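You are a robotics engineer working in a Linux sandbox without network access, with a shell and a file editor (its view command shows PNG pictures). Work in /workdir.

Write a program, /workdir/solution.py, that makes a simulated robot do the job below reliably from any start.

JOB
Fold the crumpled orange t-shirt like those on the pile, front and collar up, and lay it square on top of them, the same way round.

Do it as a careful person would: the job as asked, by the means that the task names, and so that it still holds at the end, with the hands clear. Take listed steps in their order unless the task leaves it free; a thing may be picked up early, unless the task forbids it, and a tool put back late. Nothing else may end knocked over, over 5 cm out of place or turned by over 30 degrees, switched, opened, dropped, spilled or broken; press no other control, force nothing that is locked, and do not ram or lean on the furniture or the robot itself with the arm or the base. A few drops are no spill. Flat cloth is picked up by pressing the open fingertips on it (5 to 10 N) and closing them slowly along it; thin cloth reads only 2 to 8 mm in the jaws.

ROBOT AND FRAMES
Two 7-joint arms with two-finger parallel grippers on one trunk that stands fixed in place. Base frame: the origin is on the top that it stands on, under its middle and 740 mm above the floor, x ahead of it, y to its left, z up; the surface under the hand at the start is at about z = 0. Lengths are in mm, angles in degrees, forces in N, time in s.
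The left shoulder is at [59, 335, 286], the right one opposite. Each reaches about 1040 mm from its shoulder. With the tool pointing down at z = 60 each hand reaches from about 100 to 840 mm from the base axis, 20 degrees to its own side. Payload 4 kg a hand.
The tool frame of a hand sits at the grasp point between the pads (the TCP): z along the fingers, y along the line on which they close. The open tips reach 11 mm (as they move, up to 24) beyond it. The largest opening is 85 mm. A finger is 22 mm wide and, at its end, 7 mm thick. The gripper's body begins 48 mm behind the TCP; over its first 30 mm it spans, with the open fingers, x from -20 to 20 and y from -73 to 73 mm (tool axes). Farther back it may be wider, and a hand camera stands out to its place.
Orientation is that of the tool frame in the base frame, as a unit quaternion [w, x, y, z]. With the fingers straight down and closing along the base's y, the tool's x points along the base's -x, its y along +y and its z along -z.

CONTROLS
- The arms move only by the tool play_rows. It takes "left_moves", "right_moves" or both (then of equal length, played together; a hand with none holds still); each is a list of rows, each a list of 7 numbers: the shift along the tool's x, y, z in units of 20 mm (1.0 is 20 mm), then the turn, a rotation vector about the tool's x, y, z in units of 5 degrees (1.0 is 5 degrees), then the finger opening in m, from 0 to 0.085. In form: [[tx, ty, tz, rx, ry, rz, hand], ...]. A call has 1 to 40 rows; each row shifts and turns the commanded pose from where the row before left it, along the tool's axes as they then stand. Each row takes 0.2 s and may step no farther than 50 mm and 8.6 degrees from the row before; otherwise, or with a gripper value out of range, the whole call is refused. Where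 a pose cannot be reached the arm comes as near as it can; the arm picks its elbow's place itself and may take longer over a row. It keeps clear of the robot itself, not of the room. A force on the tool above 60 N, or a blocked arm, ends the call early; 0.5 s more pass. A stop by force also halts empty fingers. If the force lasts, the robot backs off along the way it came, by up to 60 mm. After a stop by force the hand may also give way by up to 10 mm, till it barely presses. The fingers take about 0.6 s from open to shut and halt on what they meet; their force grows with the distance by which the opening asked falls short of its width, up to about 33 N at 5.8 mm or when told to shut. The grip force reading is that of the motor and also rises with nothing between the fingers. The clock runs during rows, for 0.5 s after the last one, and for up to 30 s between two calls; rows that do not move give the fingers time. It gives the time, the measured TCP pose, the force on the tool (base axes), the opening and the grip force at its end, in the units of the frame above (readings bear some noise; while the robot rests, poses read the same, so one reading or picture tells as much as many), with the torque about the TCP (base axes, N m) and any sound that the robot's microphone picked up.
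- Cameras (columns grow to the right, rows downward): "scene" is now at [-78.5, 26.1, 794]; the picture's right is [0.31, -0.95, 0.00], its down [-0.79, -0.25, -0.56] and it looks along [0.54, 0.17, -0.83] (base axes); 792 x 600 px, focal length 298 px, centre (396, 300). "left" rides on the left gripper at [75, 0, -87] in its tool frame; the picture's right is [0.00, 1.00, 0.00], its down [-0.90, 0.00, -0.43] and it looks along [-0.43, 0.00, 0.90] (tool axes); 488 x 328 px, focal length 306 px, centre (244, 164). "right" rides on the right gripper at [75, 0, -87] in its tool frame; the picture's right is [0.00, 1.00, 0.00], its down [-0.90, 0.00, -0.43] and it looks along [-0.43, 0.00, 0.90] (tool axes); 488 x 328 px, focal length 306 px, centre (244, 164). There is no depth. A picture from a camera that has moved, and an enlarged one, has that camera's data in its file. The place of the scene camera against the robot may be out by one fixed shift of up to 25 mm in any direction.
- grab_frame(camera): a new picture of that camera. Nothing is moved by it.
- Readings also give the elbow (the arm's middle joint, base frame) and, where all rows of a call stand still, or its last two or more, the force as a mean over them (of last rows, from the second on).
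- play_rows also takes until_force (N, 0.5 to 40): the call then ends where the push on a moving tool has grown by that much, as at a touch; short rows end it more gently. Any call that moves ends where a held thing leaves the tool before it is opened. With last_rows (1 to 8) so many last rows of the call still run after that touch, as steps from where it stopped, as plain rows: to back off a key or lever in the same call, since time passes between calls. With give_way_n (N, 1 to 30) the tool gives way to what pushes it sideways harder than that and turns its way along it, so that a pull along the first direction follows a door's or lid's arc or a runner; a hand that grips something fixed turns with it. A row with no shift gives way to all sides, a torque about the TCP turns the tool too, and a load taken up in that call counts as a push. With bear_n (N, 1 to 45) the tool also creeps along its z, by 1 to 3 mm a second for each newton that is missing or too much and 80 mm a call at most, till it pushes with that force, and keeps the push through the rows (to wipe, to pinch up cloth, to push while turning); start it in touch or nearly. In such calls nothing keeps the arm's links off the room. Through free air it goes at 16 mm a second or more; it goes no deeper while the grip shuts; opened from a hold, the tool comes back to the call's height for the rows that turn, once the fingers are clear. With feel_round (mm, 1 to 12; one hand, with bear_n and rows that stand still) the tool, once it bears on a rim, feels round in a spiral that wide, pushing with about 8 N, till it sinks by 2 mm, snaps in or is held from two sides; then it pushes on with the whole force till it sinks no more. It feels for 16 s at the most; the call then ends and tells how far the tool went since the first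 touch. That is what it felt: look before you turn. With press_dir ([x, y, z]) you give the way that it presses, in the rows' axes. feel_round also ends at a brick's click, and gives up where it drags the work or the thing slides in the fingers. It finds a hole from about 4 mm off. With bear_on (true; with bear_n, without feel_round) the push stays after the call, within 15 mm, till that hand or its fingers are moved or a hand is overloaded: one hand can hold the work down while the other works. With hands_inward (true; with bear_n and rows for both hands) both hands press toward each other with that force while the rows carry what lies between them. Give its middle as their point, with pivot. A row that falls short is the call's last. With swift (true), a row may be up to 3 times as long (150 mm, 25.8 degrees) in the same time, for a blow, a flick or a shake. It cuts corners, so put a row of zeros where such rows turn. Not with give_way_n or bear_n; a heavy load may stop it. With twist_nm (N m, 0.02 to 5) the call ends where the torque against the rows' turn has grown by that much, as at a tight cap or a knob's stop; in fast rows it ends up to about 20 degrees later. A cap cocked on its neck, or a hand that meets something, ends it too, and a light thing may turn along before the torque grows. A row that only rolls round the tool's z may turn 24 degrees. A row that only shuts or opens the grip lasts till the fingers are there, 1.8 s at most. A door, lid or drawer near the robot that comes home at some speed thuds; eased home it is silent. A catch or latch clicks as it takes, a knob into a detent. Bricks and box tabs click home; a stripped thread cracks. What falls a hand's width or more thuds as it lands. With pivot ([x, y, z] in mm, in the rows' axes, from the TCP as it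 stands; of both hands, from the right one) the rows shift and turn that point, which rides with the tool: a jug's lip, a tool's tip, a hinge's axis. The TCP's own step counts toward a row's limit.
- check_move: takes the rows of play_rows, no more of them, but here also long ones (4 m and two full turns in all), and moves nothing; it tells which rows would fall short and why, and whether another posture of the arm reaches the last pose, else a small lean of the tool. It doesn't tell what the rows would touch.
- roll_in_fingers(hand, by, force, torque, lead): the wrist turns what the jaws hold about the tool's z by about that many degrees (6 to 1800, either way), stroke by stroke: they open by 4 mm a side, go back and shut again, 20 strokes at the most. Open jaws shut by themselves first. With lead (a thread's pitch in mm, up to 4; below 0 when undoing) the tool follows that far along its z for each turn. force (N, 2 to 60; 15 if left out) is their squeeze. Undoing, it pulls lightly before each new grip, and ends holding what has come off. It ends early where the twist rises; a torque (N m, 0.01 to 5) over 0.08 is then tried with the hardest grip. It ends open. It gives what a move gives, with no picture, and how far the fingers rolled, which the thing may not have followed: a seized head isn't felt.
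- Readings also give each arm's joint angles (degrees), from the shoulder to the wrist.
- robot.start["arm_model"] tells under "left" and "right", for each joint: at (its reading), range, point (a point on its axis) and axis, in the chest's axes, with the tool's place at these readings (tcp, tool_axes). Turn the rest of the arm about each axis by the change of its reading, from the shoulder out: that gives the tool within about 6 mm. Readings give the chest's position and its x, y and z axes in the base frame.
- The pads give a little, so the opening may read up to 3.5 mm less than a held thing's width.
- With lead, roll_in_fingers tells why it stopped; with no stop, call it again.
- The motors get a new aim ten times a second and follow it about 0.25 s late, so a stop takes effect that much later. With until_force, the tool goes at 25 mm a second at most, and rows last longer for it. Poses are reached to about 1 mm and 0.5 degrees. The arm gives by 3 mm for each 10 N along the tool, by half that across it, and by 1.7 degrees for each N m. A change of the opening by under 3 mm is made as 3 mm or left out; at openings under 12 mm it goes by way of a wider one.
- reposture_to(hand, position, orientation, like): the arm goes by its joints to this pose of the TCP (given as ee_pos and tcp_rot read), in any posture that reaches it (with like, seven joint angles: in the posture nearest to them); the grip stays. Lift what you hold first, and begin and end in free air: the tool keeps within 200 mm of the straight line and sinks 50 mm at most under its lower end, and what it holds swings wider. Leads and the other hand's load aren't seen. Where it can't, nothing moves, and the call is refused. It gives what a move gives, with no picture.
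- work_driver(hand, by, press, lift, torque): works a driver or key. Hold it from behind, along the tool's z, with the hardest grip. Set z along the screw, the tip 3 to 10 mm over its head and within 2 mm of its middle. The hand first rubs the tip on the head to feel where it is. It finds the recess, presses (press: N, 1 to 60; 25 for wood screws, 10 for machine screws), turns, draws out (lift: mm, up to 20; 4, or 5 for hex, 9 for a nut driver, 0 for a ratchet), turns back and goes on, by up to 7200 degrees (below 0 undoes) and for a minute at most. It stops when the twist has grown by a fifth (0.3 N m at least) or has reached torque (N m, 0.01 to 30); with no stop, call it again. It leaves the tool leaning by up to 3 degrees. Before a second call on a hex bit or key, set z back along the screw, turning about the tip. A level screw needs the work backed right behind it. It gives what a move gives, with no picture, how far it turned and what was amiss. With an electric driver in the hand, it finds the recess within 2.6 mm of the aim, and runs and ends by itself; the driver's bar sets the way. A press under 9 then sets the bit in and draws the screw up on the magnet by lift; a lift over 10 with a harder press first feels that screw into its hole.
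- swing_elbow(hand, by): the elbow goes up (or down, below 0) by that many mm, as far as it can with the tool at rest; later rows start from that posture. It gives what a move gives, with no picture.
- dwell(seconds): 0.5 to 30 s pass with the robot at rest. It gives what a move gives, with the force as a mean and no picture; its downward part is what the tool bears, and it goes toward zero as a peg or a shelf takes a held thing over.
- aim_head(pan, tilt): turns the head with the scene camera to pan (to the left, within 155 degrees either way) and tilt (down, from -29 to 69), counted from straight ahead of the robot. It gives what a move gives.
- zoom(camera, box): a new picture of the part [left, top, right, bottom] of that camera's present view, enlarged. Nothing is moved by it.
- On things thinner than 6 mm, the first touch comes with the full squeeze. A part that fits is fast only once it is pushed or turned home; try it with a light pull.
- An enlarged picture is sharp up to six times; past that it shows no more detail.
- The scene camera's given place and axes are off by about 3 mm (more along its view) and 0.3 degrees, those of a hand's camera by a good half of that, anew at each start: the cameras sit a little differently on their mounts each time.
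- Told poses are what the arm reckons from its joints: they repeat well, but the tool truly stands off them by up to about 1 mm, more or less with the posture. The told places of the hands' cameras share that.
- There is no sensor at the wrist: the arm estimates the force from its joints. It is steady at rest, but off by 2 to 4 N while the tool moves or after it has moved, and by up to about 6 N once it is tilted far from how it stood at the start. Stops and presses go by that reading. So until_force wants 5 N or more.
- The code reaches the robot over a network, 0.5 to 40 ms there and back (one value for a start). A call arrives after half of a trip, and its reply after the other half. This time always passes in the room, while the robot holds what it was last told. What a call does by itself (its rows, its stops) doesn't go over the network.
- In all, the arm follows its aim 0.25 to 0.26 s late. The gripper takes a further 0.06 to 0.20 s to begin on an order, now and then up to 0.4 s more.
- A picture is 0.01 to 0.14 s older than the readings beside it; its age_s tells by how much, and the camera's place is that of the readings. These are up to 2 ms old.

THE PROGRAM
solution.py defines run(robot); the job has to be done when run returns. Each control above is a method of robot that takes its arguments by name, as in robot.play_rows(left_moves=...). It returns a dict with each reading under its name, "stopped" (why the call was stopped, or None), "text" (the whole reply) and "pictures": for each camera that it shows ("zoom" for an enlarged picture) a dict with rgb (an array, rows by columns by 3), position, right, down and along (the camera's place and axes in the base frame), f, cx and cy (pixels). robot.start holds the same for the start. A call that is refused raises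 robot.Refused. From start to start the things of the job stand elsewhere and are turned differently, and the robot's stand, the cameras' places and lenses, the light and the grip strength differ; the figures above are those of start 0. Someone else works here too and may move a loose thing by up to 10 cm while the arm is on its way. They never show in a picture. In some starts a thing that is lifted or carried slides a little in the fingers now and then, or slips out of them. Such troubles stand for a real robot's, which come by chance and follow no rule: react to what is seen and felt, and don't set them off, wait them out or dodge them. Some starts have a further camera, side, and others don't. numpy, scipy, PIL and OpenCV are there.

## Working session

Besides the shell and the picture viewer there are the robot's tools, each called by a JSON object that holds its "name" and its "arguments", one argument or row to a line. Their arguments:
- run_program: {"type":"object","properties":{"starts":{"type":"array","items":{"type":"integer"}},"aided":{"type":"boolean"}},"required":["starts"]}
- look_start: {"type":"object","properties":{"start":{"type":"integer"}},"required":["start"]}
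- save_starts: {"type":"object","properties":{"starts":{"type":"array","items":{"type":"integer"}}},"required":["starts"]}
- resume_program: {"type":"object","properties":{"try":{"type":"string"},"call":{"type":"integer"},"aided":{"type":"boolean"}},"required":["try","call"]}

Start 0 reads:
t: 0.0
left_ee_pos: [411.1, 544.3, 274.1]
left_tcp_rot: [0.0, 0.0, 1.0, 0.0]
left_contact_force: [0.0, 0.0, 0.0]
left_ft_torque: [0.0, 0.0, 0.0]
left_opening: 85.3
left_finger_force: 0.0
left_joint angles: [-8.0, 16.9, 31.5, 94.8, -9.3, 70.9, -138.7]
left_elbow: [183.8, 354.1, 687.0]
right_ee_pos: [375.3, 26.1, 327.9]
right_tcp_rot: [-0.001, 0.0, 1.0, 0.001]
right_contact_force: [0.0, 0.0, 0.0]
right_ft_torque: [0.0, 0.0, 0.0]
right_opening: 85.3
right_finger_force: 0.0
right_joint angles: [52.3, 22.8, 6.3, 73.9, -2.6, 83.5, 133.8]
right_elbow: [163.9, -204.0, 674.0]
chest position: [-0.2, 0.2, 285.9]
chest axes: [[1.0, -0.0002, 0.0], [0.0002, 1.0, 0.0], [0.0, 0.0, 1.0]]
head pan, tilt: [17.8, 55.6]
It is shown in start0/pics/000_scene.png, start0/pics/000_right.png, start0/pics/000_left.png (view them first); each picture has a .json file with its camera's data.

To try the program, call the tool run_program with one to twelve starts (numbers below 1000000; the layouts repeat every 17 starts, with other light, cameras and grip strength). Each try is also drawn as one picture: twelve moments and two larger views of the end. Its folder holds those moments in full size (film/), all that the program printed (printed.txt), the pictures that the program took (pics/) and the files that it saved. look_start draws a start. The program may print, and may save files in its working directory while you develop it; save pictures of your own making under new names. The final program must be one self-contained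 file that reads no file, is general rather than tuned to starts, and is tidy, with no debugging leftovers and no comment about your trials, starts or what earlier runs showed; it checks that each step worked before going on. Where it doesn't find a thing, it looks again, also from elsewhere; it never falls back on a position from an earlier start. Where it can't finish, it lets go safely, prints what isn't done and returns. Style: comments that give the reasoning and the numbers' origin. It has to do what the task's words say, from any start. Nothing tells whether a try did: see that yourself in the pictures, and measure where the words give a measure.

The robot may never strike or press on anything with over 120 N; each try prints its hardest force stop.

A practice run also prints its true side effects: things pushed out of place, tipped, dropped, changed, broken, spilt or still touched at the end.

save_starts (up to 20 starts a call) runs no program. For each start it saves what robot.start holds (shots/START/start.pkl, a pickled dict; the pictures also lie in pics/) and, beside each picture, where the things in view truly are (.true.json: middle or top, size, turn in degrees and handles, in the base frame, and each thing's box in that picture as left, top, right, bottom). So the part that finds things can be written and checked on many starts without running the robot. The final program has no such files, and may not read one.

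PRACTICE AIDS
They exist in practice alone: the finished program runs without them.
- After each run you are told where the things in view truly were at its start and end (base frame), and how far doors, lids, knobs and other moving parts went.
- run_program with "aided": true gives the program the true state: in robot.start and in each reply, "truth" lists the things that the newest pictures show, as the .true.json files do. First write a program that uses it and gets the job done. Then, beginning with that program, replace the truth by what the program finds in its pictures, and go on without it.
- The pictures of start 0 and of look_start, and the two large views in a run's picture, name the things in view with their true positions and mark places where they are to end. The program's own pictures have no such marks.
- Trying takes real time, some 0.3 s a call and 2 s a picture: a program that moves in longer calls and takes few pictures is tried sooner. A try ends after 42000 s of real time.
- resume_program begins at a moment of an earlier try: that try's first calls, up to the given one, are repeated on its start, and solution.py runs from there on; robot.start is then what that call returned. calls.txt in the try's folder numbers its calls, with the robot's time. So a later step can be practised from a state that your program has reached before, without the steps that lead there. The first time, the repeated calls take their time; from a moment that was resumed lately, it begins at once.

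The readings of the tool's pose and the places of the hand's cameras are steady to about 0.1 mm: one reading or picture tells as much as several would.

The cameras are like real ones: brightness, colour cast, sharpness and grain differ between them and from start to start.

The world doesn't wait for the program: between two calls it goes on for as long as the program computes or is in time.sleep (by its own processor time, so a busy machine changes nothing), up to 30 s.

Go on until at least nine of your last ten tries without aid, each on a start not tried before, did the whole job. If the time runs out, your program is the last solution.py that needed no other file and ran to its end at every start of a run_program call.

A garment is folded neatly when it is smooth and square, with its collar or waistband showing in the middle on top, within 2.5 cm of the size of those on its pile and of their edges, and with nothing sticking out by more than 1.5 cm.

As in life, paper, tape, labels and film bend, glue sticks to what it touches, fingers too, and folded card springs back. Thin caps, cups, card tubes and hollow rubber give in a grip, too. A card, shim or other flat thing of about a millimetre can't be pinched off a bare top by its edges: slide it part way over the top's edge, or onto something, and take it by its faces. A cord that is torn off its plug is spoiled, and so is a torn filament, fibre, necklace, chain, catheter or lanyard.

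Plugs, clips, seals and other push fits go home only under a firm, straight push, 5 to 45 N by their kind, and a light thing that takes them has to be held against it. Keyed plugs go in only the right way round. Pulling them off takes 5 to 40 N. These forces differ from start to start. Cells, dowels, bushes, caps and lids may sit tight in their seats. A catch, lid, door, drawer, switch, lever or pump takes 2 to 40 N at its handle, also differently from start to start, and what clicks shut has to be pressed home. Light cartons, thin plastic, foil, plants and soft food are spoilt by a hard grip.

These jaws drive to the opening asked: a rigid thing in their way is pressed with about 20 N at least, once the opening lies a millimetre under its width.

```bash
cd /workdir; ls -laR . | head -50; cat start0/pics/*.json; nproc; free -g; python3 -c "import numpy, scipy, cv2, PIL; print(numpy.__version__, scipy.__version__, cv2.__version__, PIL.__version__)"; python3 --version; pip list 2>/dev/null
```

```text
.:
total 16
drwxr-xr-x  4 agent agent 4096 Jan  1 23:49 .
drwxr-xr-x 22 root  root  4096 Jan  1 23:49 ..
drwxr-xr-x  2 agent agent 4096 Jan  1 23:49 pics
drwxr-xr-x  3 agent agent 4096 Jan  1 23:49 start0

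./pics:
total 8
drwxr-xr-x 2 agent agent 4096 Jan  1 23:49 .
drwxr-xr-x 4 agent agent 4096 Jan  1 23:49 ..

./start0:
total 12
drwxr-xr-x 3 agent agent 4096 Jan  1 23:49 .
drwxr-xr-x 4 agent agent 4096 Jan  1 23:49 ..
drwxr-xr-x 2 agent agent 4096 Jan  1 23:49 pics

./start0/pics:
total 1208
drwxr-xr-x 2 agent agent   4096 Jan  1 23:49 .
drwxr-xr-x 3 agent agent   4096 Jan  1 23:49 ..
-rw-r--r-- 1 agent agent    190 Jan  1  1970 000_left.json
-rw-r--r-- 1 agent agent 213834 Jan  1  1970 000_left.png
-rw-r--r-- 1 agent agent    191 Jan  1  1970 000_right.json
-rw-r--r-- 1 agent agent 240392 Jan  1  1970 000_right.png
-rw-r--r-- 1 agent agent    194 Jan  1  1970 000_scene.json
-rw-r--r-- 1 agent agent 754197 Jan  1  1970 000_scene.png
{"position": [336.8, 545.3, 361.7], "right": [-0.0009, 1.0, -0.0003], "down": [0.9017, 0.0009, 0.4323], "along": [0.4323, 0.0, -0.9017], "f": 306.4, "cx": 244.0, "cy": 164.0, "age_s": 0.114}{"position": [300.5, 27.1, 415.4], "right": [0.0003, 1.0, 0.0016], "down": [0.9026, -0.0009, 0.4305], "along": [0.4305, 0.0013, -0.9026], "f": 306.4, "cx": 244.0, "cy": 164.0, "age_s": 0.109}{"position": [-78.5, 26.1, 794.0], "right": [0.3055, -0.9522, 0.0], "down": [-0.7858, -0.2521, -0.5648], "along": [0.5378, 0.1725, -0.8252], "f": 297.7, "cx": 396.0, "cy": 300.0, "age_s": 0.119}2
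               total        used        free      shared  buff/cache   available
Mem:               3           0           3           0           0           3
Swap:              0           0           0
2.3.5 1.16.1 4.12.0 12.3.0
Python 3.13.15
```

View /workdir/start0/pics/000_scene.png

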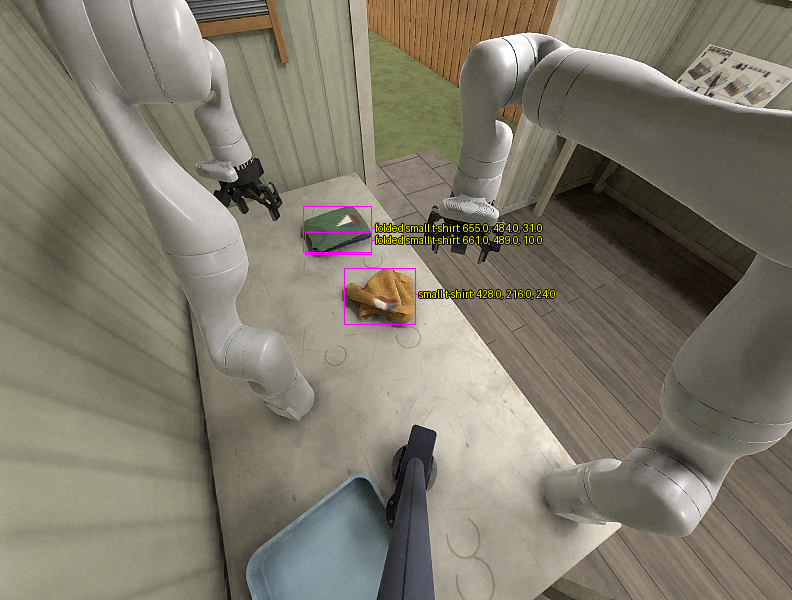

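View /workdir/start0/pics/000_right.png

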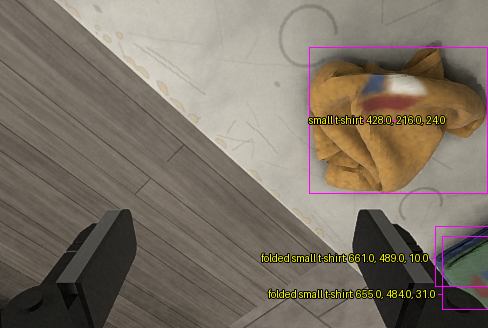

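View /workdir/start0/pics/000_left.png

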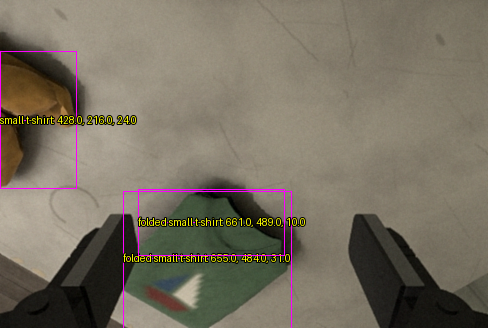

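{"name": "save_starts", "arguments": {
  "starts": [0,1,2,3,4,5,6,7,8,9,10,11,12,13,14,15,16]
}}

```text
shots/0: start.pkl, pics/000_scene.true.json, pics/000_right.true.json, pics/000_left.true.json
shots/1: start.pkl, pics/000_scene.true.json, pics/000_right.true.json, pics/000_left.true.json
shots/2: start.pkl, pics/000_scene.true.json, pics/000_right.true.json, pics/000_left.true.json
shots/3: start.pkl, pics/000_scene.true.json, pics/000_right.true.json, pics/000_left.true.json
shots/4: start.pkl, pics/000_scene.true.json, pics/000_right.true.json, pics/000_left.true.json
shots/5: start.pkl, pics/000_scene.true.json, pics/000_right.true.json, pics/000_left.true.json
shots/6: start.pkl, pics/000_scene.true.json, pics/000_right.true.json, pics/000_left.true.json
shots/7: start.pkl, pics/000_scene.true.json, pics/000_right.true.json, pics/000_left.true.json
shots/8: start.pkl, pics/000_scene.true.json, pics/000_right.true.json, pics/000_left.true.json
shots/9: start.pkl, pics/000_scene.true.json, pics/000_right.true.json, pics/000_left.true.json
shots/10: start.pkl, pics/000_scene.true.json, pics/000_right.true.json, pics/000_left.true.json
shots/11: start.pkl, pics/000_scene.true.json, pics/000_right.true.json, pics/000_left.true.json
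shots/12: start.pkl, pics/000_scene.true.json, pics/000_right.true.json, pics/000_left.true.json
shots/13: start.pkl, pics/000_scene.true.json, pics/000_right.true.json, pics/000_left.true.json
shots/14: start.pkl, pics/000_scene.true.json, pics/000_right.true.json, pics/000_left.true.json
shots/15: start.pkl, pics/000_scene.true.json, pics/000_right.true.json, pics/000_left.true.json
shots/16: start.pkl, pics/000_scene.true.json, pics/000_right.true.json, pics/000_left.true.json
```

{"name": "look_start", "arguments": {
  "start": 1
}}

```text
t: 0.0
left_ee_pos: [410.4, 478.3, 345.7]
left_tcp_rot: [0.0, 0.0, 1.0, 0.0]
left_contact_force: [0.0, 0.0, 0.0]
left_ft_torque: [0.0, 0.0, 0.0]
left_opening: 85.2
left_finger_force: 0.1
left_joint angles: [7.1, 10.2, 37.0, 89.8, -6.2, 82.1, -149.6]
left_elbow: [138.9, 327.0, 698.9]
right_ee_pos: [372.4, 55.5, 295.9]
right_tcp_rot: [0.001, 0.001, 1.0, 0.0]
right_contact_force: [0.0, 0.0, 0.0]
right_ft_torque: [0.0, 0.0, 0.0]
right_opening: 85.2
right_finger_force: 0.1
right_joint angles: [51.9, 26.3, 1.7, 74.2, -0.7, 79.4, 129.7]
right_elbow: [179.1, -185.7, 663.0]
chest position: [0.1, 0.0, 285.8]
chest axes: [[1.0, -0.0002, 0.0], [0.0002, 1.0, 0.0], [0.0, 0.0, 1.0]]
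head pan, tilt: [17.8, 57.4]
pictures: runs/002_start1/pics/000_scene.png, runs/002_start1/pics/000_right.png, runs/002_start1/pics/000_left.png
```

```bash
cd /workdir; cat shots/0/pics/000_scene.true.json; echo; python3 -c "
import pickle
s=pickle.load(open('shots/0/start.pkl','rb'))
for k,v in s.items():
    if k=='pictures':
        for c,p in v.items(): print(c,{kk:(vv if kk!='rgb' else vv.shape) for kk,vv in p.items()})
    else: print(k,repr(v))
"; ls shots/*/pics | grep side | wc -l
```

```text
{"time_s": 0.0, "things": [{"name": "small t-shirt", "centre": [428.0, 216.0, 24.0], "corners": [[334.0, 260.0, 21.0], [361.0, 115.0, 27.0], [531.0, 154.0, 3.0], [447.0, 342.0, 7.0]], "top_z": 68.0, "own_corners": [[401.0, 156.0, 1.0], [504.0, 195.0, 1.0], [391.0, 270.0, 1.0], [475.0, 189.0, 11.0]], "lies_open": 0.22, "neck": [387.0, 221.0, 2.0], "box": [344, 268, 415, 324]}, {"name": "folded small t-shirt", "centre": [655.0, 484.0, 31.0], "size": [189.0, 229.0, 21.0], "yaw": 46.0, "tilt": 0, "foot_top_z": [21.0, 42.0], "box": [303, 206, 371, 252]}, {"name": "folded small t-shirt", "centre": [661.0, 489.0, 10.0], "size": [189.0, 229.0, 21.0], "yaw": 44.0, "tilt": 0, "foot_top_z": [-2.0, 22.0], "box": [305, 232, 371, 254]}]}
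stopped None
text 't: 0.0\nleft_ee_pos: [411.1, 544.3, 274.1]\nleft_tcp_rot: [0.0, 0.0, 1.0, 0.0]\nleft_contact_force: [0.0, 0.0, 0.0]\nleft_ft_torque: [0.0, 0.0, 0.0]\nleft_opening: 85.3\nleft_finger_force: 0.0\nleft_joint angles: [-8.0, 16.9, 31.5, 94.8, -9.3, 70.9, -138.7]\nleft_elbow: [183.8, 354.1, 687.0]\nright_ee_pos: [375.3, 26.1, 327.9]\nright_tcp_rot: [-0.001, 0.0, 1.0, 0.001]\nright_contact_force: [0.0, 0.0, 0.0]\nright_ft_torque: [0.0, 0.0, 0.0]\nright_opening: 85.3\nright_finger_force: 0.0\nright_joint angles: [52.3, 22.8, 6.3, 73.9, -2.6, 83.5, 133.8]\nright_elbow: [163.9, -204.0, 674.0]\nchest position: [-0.2, 0.2, 285.9]\nchest axes: [[1.0, -0.0002, 0.0], [0.0002, 1.0, 0.0], [0.0, 0.0, 1.0]]\nhead pan, tilt: [17.8, 55.6]'
t 0.0
left_ee_pos [411.1, 544.3, 274.1]
left_tcp_rot [0.0, 0.0, 1.0, 0.0]
left_contact_force [0.0, 0.0, 0.0]
left_ft_torque [0.0, 0.0, 0.0]
left_opening 85.3
left_finger_force 0.0
left_joint angles [-8.0, 16.9, 31.5, 94.8, -9.3, 70.9, -138.7]
left_elbow [183.8, 354.1, 687.0]
right_ee_pos [375.3, 26.1, 327.9]
right_tcp_rot [-0.001, 0.0, 1.0, 0.001]
right_contact_force [0.0, 0.0, 0.0]
right_ft_torque [0.0, 0.0, 0.0]
right_opening 85.3
right_finger_force 0.0
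right_joint angles [52.3, 22.8, 6.3, 73.9, -2.6, 83.5, 133.8]
right_elbow [163.9, -204.0, 674.0]
chest position [-0.2, 0.2, 285.9]
chest axes [[1.0, -0.0002, 0.0], [0.0002, 1.0, 0.0], [0.0, 0.0, 1.0]]
head pan, tilt [17.8, 55.6]
scene {'position': array([-78.5,  26.1, 794. ]), 'right': array([ 0.3055, -0.9522,  0.    ]), 'down': array([-0.7858, -0.2521, -0.5648]), 'along': array([ 0.5378,  0.1725, -0.8252]), 'f': 297.7, 'cx': 396.0, 'cy': 300.0, 'age_s': 0.119, 'rgb': (600, 792, 3)}
right {'position': array([300.5,  27.1, 415.4]), 'right': array([3.0e-04, 1.0e+00, 1.6e-03]), 'down': array([ 9.026e-01, -9.000e-04,  4.305e-01]), 'along': array([ 0.4305,  0.0013, -0.9026]), 'f': 306.4, 'cx': 244.0, 'cy': 164.0, 'age_s': 0.109, 'rgb': (328, 488, 3)}
left {'position': array([336.8, 545.3, 361.7]), 'right': array([-9.e-04,  1.e+00, -3.e-04]), 'down': array([9.017e-01, 9.000e-04, 4.323e-01]), 'along': array([ 0.4323,  0.    , -0.9017]), 'f': 306.4, 'cx': 244.0, 'cy': 164.0, 'age_s': 0.114, 'rgb': (328, 488, 3)}
arm_model {'left': {'at': [-7.95, 16.93, 31.45, 94.77, -9.31, 70.9, -138.68], 'range': [[-175.0, 175.0], [-126.0, 126.0], [-175.0, 175.0], [2.0, 145.0], [-175.0, 175.0], [-117.0, 117.0], [-175.0, 175.0]], 'point': [[60.0, 330.0, -128.3], [59.3, 335.3, 0.0], [119.1, 350.1, 201.3], [183.7, 353.6, 401.6], [335.5, 478.8, 332.4], [410.7, 544.8, 297.8], [411.0, 544.5, 130.3]], 'axis': [[0.0, 0.0, -1.0], [-0.1383, 0.9904, 0.0], [0.2885, 0.0403, 0.9566], [-0.6123, 0.7758, 0.152], [0.7096, 0.6241, -0.3271], [-0.6607, 0.7507, -0.0009], [0.0007, -0.0006, -1.0]], 'slides': [False, False, False, False, False, False, False], 'tcp': [411.1, 544.4, -11.7], 'tool_axes': [[-1.0, -0.0006, -0.0007], [-0.0006, 1.0, -0.0006], [0.0007, -0.0006, -1.0]]}, 'right': {'at': [52.29, 22.76, 6.34, 73.91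, -2.58, 83.46, 133.83], 'range': [[-175.0, 175.0], [-126.0, 126.0], [-175.0, 175.0], [2.0, 145.0], [-175.0, 175.0], [-117.0, 117.0], [-175.0, 175.0]], 'point': [[60.0, -330.0, -128.3], [64.3, -333.3, 0.0], [119.1, -272.8, 194.0], [164.2, -204.0, 387.8], [303.0, -50.3, 363.8], [375.8, 25.7, 351.7], [375.4, 26.1, 184.3]], 'axis': [[0.0, 0.0, 1.0], [-0.7912, 0.6116, 0.0], [-0.2366, -0.306, -0.9222], [-0.724, 0.6885, -0.0427], [-0.6881, -0.7166, 0.1138], [-0.7211, 0.6928, 0.002], [0.0014, -0.0014, 1.0]], 'slides': [False, False, False, False, False, False, False], 'tcp': [375.2, 26.3, 42.2], 'tool_axes': [[-1.0, 0.0004, 0.0014], [0.0005, 1.0, 0.0014], [-0.0014, 0.0014, -1.0]]}}
0
```

```bash
cd /workdir; mkdir -p dev; python3 -c "
from PIL import Image
import json
for g in range(3):
    W=Image.new('RGB',(792*3,1200))
    for i in range(6):
        k=g*6+i
        if k>16: break
        W.paste(Image.open(f'shots/{k}/pics/000_scene.png'),(792*(i%3),600*(i//3)))
    W.save(f'dev/m{g}.png')
for k in range(17):
    print(k, json.dumps(json.load(open(f'shots/{k}/pics/000_scene.true.json'))))
"
```

```text
0 {"time_s": 0.0, "things": [{"name": "small t-shirt", "centre": [428.0, 216.0, 24.0], "corners": [[334.0, 260.0, 21.0], [361.0, 115.0, 27.0], [531.0, 154.0, 3.0], [447.0, 342.0, 7.0]], "top_z": 68.0, "own_corners": [[401.0, 156.0, 1.0], [504.0, 195.0, 1.0], [391.0, 270.0, 1.0], [475.0, 189.0, 11.0]], "lies_open": 0.22, "neck": [387.0, 221.0, 2.0], "box": [344, 268, 415, 324]}, {"name": "folded small t-shirt", "centre": [655.0, 484.0, 31.0], "size": [189.0, 229.0, 21.0], "yaw": 46.0, "tilt": 0, "foot_top_z": [21.0, 42.0], "box": [303, 206, 371, 252]}, {"name": "folded small t-shirt", "centre": [661.0, 489.0, 10.0], "size": [189.0, 229.0, 21.0], "yaw": 44.0, "tilt": 0, "foot_top_z":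 [-2.0, 22.0], "box": [305, 232, 371, 254]}]}
1 {"time_s": 0.0, "things": [{"name": "small t-shirt", "centre": [384.0, 225.0, 24.0], "corners": [[286.0, 256.0, 21.0], [331.0, 116.0, 27.0], [495.0, 175.0, 3.0], [388.0, 352.0, 7.0]], "top_z": 68.0, "own_corners": [[365.0, 161.0, 1.0], [462.0, 212.0, 1.0], [341.0, 274.0, 1.0], [434.0, 203.0, 11.0]], "lies_open": 0.22, "neck": [343.0, 224.0, 2.0], "box": [322, 257, 416, 327]}, {"name": "folded small t-shirt", "centre": [655.0, 484.0, 31.0], "size": [189.0, 229.0, 21.0], "yaw": 46.0, "tilt": 0, "foot_top_z": [21.0, 42.0], "box": [280, 168, 365, 227]}, {"name": "folded small t-shirt", "centre": [661.0, 489.0, 10.0], "size": [189.0, 229.0, 21.0], "yaw": 44.0, "tilt": 0, "foot_top_z": [-2.0, 22.0], "box": [284, 202, 366, 229]}]}
2 {"time_s": 0.0, "things": [{"name": "small t-shirt", "centre": [160.0, -136.0, 24.0], "corners": [[262.0, -151.0, 21.0], [195.0, -20.0, 27.0], [43.0, -105.0, 3.0], [177.0, -262.0, 6.0]], "top_z": 68.0, "own_corners": [[168.0, -70.0, 1.0], [81.0, -137.0, 1.0], [210.0, -177.0, 1.0], [107.0, -122.0, 11.0]], "lies_open": 0.22, "neck": [200.0, -129.0, 2.0], "box": [367, 257, 471, 352]}]}
3 {"time_s": 0.0, "things": [{"name": "small t-shirt", "centre": [387.0, 250.0, 24.0], "corners": [[334.0, 339.0, 21.0], [275.0, 204.0, 27.0], [438.0, 141.0, 3.0], [474.0, 344.0, 7.0]], "top_z": 68.0, "own_corners": [[331.0, 215.0, 1.0], [438.0, 190.0, 1.0], [387.0, 316.0, 1.0], [410.0, 201.0, 11.0]], "lies_open": 0.22, "neck": [356.0, 277.0, 2.0], "box": [337, 267, 432, 347]}, {"name": "folded small t-shirt", "centre": [655.0, 484.0, 31.0], "size": [189.0, 229.0, 21.0], "yaw": 46.0, "tilt": 0, "foot_top_z": [21.0, 42.0], "box": [298, 174, 386, 233]}, {"name": "folded small t-shirt", "centre": [661.0, 489.0, 10.0], "size":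 [189.0, 229.0, 21.0], "yaw": 44.0, "tilt": 0, "foot_top_z": [-2.0, 22.0], "box": [311, 210, 386, 235]}]}
4 {"time_s": 0.0, "things": [{"name": "small t-shirt", "centre": [411.0, 237.0, 24.0], "corners": [[326.0, 295.0, 21.0], [328.0, 148.0, 27.0], [502.0, 158.0, 3.0], [451.0, 357.0, 7.0]], "top_z": 68.0, "own_corners": [[374.0, 181.0, 1.0], [482.0, 203.0, 1.0], [384.0, 296.0, 1.0], [452.0, 201.0, 11.0]], "lies_open": 0.22, "neck": [372.0, 248.0, 2.0], "box": [396, 318, 468, 381]}, {"name": "folded small t-shirt", "centre": [655.0, 484.0, 31.0], "size": [189.0, 229.0, 21.0], "yaw": 46.0, "tilt": 0, "foot_top_z": [21.0, 42.0], "box": [372, 248, 438, 288]}, {"name": "folded small t-shirt", "centre": [661.0, 489.0, 10.0], "size": [189.0, 229.0, 21.0], "yaw": 44.0, "tilt": 0, "foot_top_z": [-2.0, 22.0], "box": [378, 277, 438, 290]}]}
5 {"time_s": 0.0, "things": [{"name": "small t-shirt", "centre": [361.0, 213.0, 24.0], "corners": [[270.0, 262.0, 21.0], [288.0, 116.0, 27.0], [461.0, 145.0, 3.0], [387.0, 338.0, 7.0]], "top_z": 68.0, "own_corners": [[331.0, 154.0, 1.0], [435.0, 187.0, 1.0], [327.0, 269.0, 1.0], [406.0, 183.0, 11.0]], "lies_open": 0.22, "neck": [321.0, 220.0, 2.0], "box": [419, 228, 507, 304]}, {"name": "folded small t-shirt", "centre": [655.0, 484.0, 31.0], "size": [189.0, 229.0, 21.0], "yaw": 46.0, "tilt": 0, "foot_top_z": [21.0, 42.0], "box": [404, 120, 485, 169]}, {"name": "folded small t-shirt", "centre": [661.0, 489.0, 10.0], "size": [189.0, 229.0, 21.0], "yaw": 44.0, "tilt": 0, "foot_top_z": [-2.0, 22.0], "box": [406, 140, 484, 172]}]}
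6 {"time_s": 0.0, "things": [{"name": "small t-shirt", "centre": [343.0, 235.0, 24.0], "corners": [[265.0, 303.0, 21.0], [251.0, 156.0, 27.0], [426.0, 147.0, 3.0], [396.0, 351.0, 7.0]], "top_z": 68.0, "own_corners": [[301.0, 184.0, 1.0], [410.0, 194.0, 1.0], [322.0, 297.0, 1.0], [380.0, 196.0, 11.0]], "lies_open": 0.22, "neck": [305.0, 251.0, 2.0], "box": [351, 332, 443, 415]}, {"name": "folded small t-shirt", "centre": [655.0, 484.0, 31.0], "size": [189.0, 229.0, 21.0], "yaw": 46.0, "tilt": 0, "foot_top_z": [21.0, 42.0], "box": [325, 228, 407, 281]}, {"name": "folded small t-shirt", "centre": [661.0, 489.0, 10.0], "size": [189.0, 229.0, 21.0], "yaw": 44.0, "tilt": 0, "foot_top_z": [-2.0, 22.0], "box": [327, 255, 407, 284]}]}
7 {"time_s": 0.0, "things": [{"name": "small t-shirt", "centre": [413.0, 222.0, 24.0], "corners": [[365.0, 314.0, 21.0], [298.0, 182.0, 27.0], [457.0, 110.0, 3.0], [505.0, 310.0, 7.0]], "top_z": 68.0, "own_corners": [[355.0, 191.0, 1.0], [460.0, 159.0, 1.0], [417.0, 287.0, 1.0], [433.0, 172.0, 11.0]], "lies_open": 0.22, "neck": [384.0, 251.0, 2.0], "box": [345, 265, 437, 342]}, {"name": "folded small t-shirt", "centre": [655.0, 484.0, 31.0], "size": [189.0, 229.0, 21.0], "yaw": 46.0, "tilt": 0, "foot_top_z": [21.0, 42.0], "box": [290, 180, 376, 238]}, {"name": "folded small t-shirt", "centre": [661.0, 489.0, 10.0], "size": [189.0, 229.0, 21.0], "yaw": 44.0, "tilt": 0, "foot_top_z": [-2.0, 22.0], "box": [303, 214, 377, 241]}]}
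8 {"time_s": 0.0, "things": [{"name": "small t-shirt", "centre": [330.0, 263.0, 24.0], "corners": [[241.0, 314.0, 21.0], [255.0, 167.0, 27.0], [427.0, 192.0, 3.0], [360.0, 387.0, 7.0]], "top_z": 68.0, "own_corners": [[298.0, 205.0, 1.0], [404.0, 235.0, 1.0], [298.0, 320.0, 1.0], [374.0, 231.0, 11.0]], "lies_open": 0.22, "neck": [290.0, 271.0, 2.0], "box": [349, 308, 427, 376]}, {"name": "folded small t-shirt", "centre": [655.0, 484.0, 31.0], "size": [189.0, 229.0, 21.0], "yaw": 46.0, "tilt": 0, "foot_top_z": [21.0, 42.0], "box": [343, 221, 412, 266]}, {"name": "folded small t-shirt", "centre": [661.0, 489.0, 10.0], "size": [189.0, 229.0, 21.0], "yaw": 44.0, "tilt": 0, "foot_top_z": [-2.0, 22.0], "box": [345, 244, 412, 268]}]}
9 {"time_s": 0.0, "things": [{"name": "small t-shirt", "centre": [139.0, -98.0, 24.0], "corners": [[242.0, -93.0, 21.0], [150.0, 23.0, 27.0], [18.0, -92.0, 3.0], [181.0, -218.0, 7.0]], "top_z": 68.0, "own_corners": [[134.0, -32.0, 1.0], [62.0, -115.0, 1.0], [197.0, -128.0, 1.0], [85.0, -96.0, 11.0]], "lies_open": 0.22, "neck": [177.0, -83.0, 2.0], "box": [355, 322, 453, 418]}]}
10 {"time_s": 0.0, "things": [{"name": "small t-shirt", "centre": [422.0, 281.0, 24.0], "corners": [[335.0, 338.0, 21.0], [341.0, 190.0, 27.0], [515.0, 204.0, 3.0], [459.0, 403.0, 7.0]], "top_z": 68.0, "own_corners": [[386.0, 225.0, 1.0], [493.0, 249.0, 1.0], [393.0, 340.0, 1.0], [464.0, 247.0, 11.0]], "lies_open": 0.22, "neck": [382.0, 292.0, 2.0], "box": [333, 235, 425, 310]}, {"name": "folded small t-shirt", "centre": [655.0, 484.0, 31.0], "size": [189.0, 229.0, 21.0], "yaw": 46.0, "tilt": 0, "foot_top_z": [21.0, 42.0], "box": [306, 155, 395, 214]}, {"name": "folded small t-shirt", "centre": [661.0, 489.0, 10.0], "size": [189.0, 229.0, 21.0], "yaw": 44.0, "tilt": 0, "foot_top_z":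 [-2.0, 22.0], "box": [318, 192, 395, 217]}]}
11 {"time_s": 0.0, "things": [{"name": "small t-shirt", "centre": [142.0, -131.0, 24.0], "corners": [[243.0, -147.0, 21.0], [177.0, -15.0, 27.0], [25.0, -100.0, 3.0], [158.0, -257.0, 7.0]], "top_z": 68.0, "own_corners": [[150.0, -65.0, 1.0], [63.0, -131.0, 1.0], [192.0, -173.0, 1.0], [89.0, -117.0, 11.0]], "lies_open": 0.22, "neck": [182.0, -124.0, 2.0], "box": [302, 268, 406, 373]}, {"name": "folded small t-shirt", "centre": [129.0, -555.0, 31.0], "size": [189.0, 229.0, 21.0], "yaw": -89.0, "tilt": 0, "foot_top_z": [21.0, 42.0], "box": [460, 183, 568, 264]}, {"name": "folded small t-shirt", "centre": [128.0, -563.0, 10.0], "size": [189.0, 229.0, 21.0], "yaw": -91.0, "tilt": 0, "foot_top_z": [-2.0, 22.0], "box": [499, 228, 568, 269]}]}
12 {"time_s": 0.0, "things": [{"name": "small t-shirt", "centre": [377.0, 169.0, 24.0], "corners": [[308.0, 246.0, 21.0], [276.0, 102.0, 27.0], [448.0, 71.0, 3.0], [444.0, 277.0, 7.0]], "top_z": 68.0, "own_corners": [[329.0, 124.0, 1.0], [438.0, 119.0, 1.0], [365.0, 233.0, 1.0], [409.0, 125.0, 11.0]], "lies_open": 0.22, "neck": [342.0, 189.0, 2.0], "box": [352, 270, 430, 337]}, {"name": "folded small t-shirt", "centre": [655.0, 484.0, 31.0], "size": [189.0, 229.0, 21.0], "yaw": 46.0, "tilt": 0, "foot_top_z": [21.0, 42.0], "box": [287, 185, 362, 237]}, {"name": "folded small t-shirt", "centre": [661.0, 489.0, 10.0], "size": [189.0, 229.0, 21.0], "yaw": 44.0, "tilt": 0, "foot_top_z": [-2.0, 22.0], "box": [290, 214, 363, 239]}]}
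13 {"time_s": 0.0, "things": [{"name": "small t-shirt", "centre": [405.0, 244.0, 24.0], "corners": [[326.0, 311.0, 21.0], [314.0, 164.0, 27.0], [488.0, 157.0, 3.0], [456.0, 361.0, 7.0]], "top_z": 68.0, "own_corners": [[363.0, 193.0, 1.0], [472.0, 204.0, 1.0], [383.0, 306.0, 1.0], [442.0, 205.0, 11.0]], "lies_open": 0.22, "neck": [366.0, 260.0, 2.0], "box": [321, 264, 400, 330]}, {"name": "folded small t-shirt", "centre": [655.0, 484.0, 31.0], "size": [189.0, 229.0, 21.0], "yaw": 46.0, "tilt": 0, "foot_top_z": [21.0, 42.0], "box": [278, 191, 355, 245]}, {"name": "folded small t-shirt", "centre": [661.0, 489.0, 10.0], "size": [189.0, 229.0, 21.0], "yaw": 44.0, "tilt": 0, "foot_top_z": [-2.0, 22.0], "box": [291, 220, 356, 247]}]}
14 {"time_s": 0.0, "things": [{"name": "small t-shirt", "centre": [336.0, 188.0, 24.0], "corners": [[242.0, 230.0, 21.0], [271.0, 85.0, 27.0], [440.0, 127.0, 3.0], [353.0, 314.0, 7.0]], "top_z": 68.0, "own_corners": [[310.0, 127.0, 1.0], [412.0, 168.0, 1.0], [298.0, 241.0, 1.0], [383.0, 161.0, 11.0]], "lies_open": 0.22, "neck": [295.0, 192.0, 2.0], "box": [366, 314, 442, 379]}, {"name": "folded small t-shirt", "centre": [619.0, 448.0, 31.0], "size": [189.0, 229.0, 21.0], "yaw": 46.0, "tilt": 0, "foot_top_z": [21.0, 42.0], "box": [341, 233, 409, 278]}, {"name": "folded small t-shirt", "centre": [626.0, 454.0, 10.0], "size": [189.0, 229.0, 21.0], "yaw": 44.0, "tilt": 0, "foot_top_z": [-2.0, 22.0], "box": [343, 256, 409, 280]}]}
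15 {"time_s": 0.0, "things": [{"name": "small t-shirt", "centre": [416.0, 246.0, 24.0], "corners": [[332.0, 306.0, 21.0], [332.0, 158.0, 27.0], [507.0, 166.0, 3.0], [458.0, 366.0, 7.0]], "top_z": 68.0, "own_corners": [[379.0, 191.0, 1.0], [487.0, 211.0, 1.0], [390.0, 306.0, 1.0], [457.0, 210.0, 11.0]], "lies_open": 0.22, "neck": [377.0, 258.0, 2.0], "box": [335, 259, 420, 330]}, {"name": "folded small t-shirt", "centre": [655.0, 484.0, 31.0], "size": [189.0, 229.0, 21.0], "yaw": 46.0, "tilt": 0, "foot_top_z": [21.0, 42.0], "box": [294, 181, 377, 237]}, {"name": "folded small t-shirt", "centre": [661.0, 489.0, 10.0], "size": [189.0, 229.0, 21.0], "yaw": 44.0, "tilt": 0, "foot_top_z": [-2.0, 22.0], "box": [297, 212, 378, 240]}]}
16 {"time_s": 0.0, "things": [{"name": "small t-shirt", "centre": [378.0, 270.0, 24.0], "corners": [[313.0, 349.0, 21.0], [273.0, 207.0, 27.0], [443.0, 168.0, 3.0], [450.0, 374.0, 7.0]], "top_z": 68.0, "own_corners": [[327.0, 227.0, 1.0], [436.0, 217.0, 1.0], [368.0, 334.0, 1.0], [407.0, 224.0, 11.0]], "lies_open": 0.22, "neck": [343.0, 292.0, 2.0], "box": [338, 268, 412, 331]}, {"name": "folded small t-shirt", "centre": [655.0, 484.0, 31.0], "size": [189.0, 229.0, 21.0], "yaw": 46.0, "tilt": 0, "foot_top_z": [21.0, 42.0], "box": [311, 191, 382, 239]}, {"name": "folded small t-shirt", "centre": [661.0, 489.0, 10.0], "size": [189.0, 229.0, 21.0], "yaw": 44.0, "tilt": 0, "foot_top_z": [-2.0, 22.0], "box": [321, 220, 382, 241]}]}
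```

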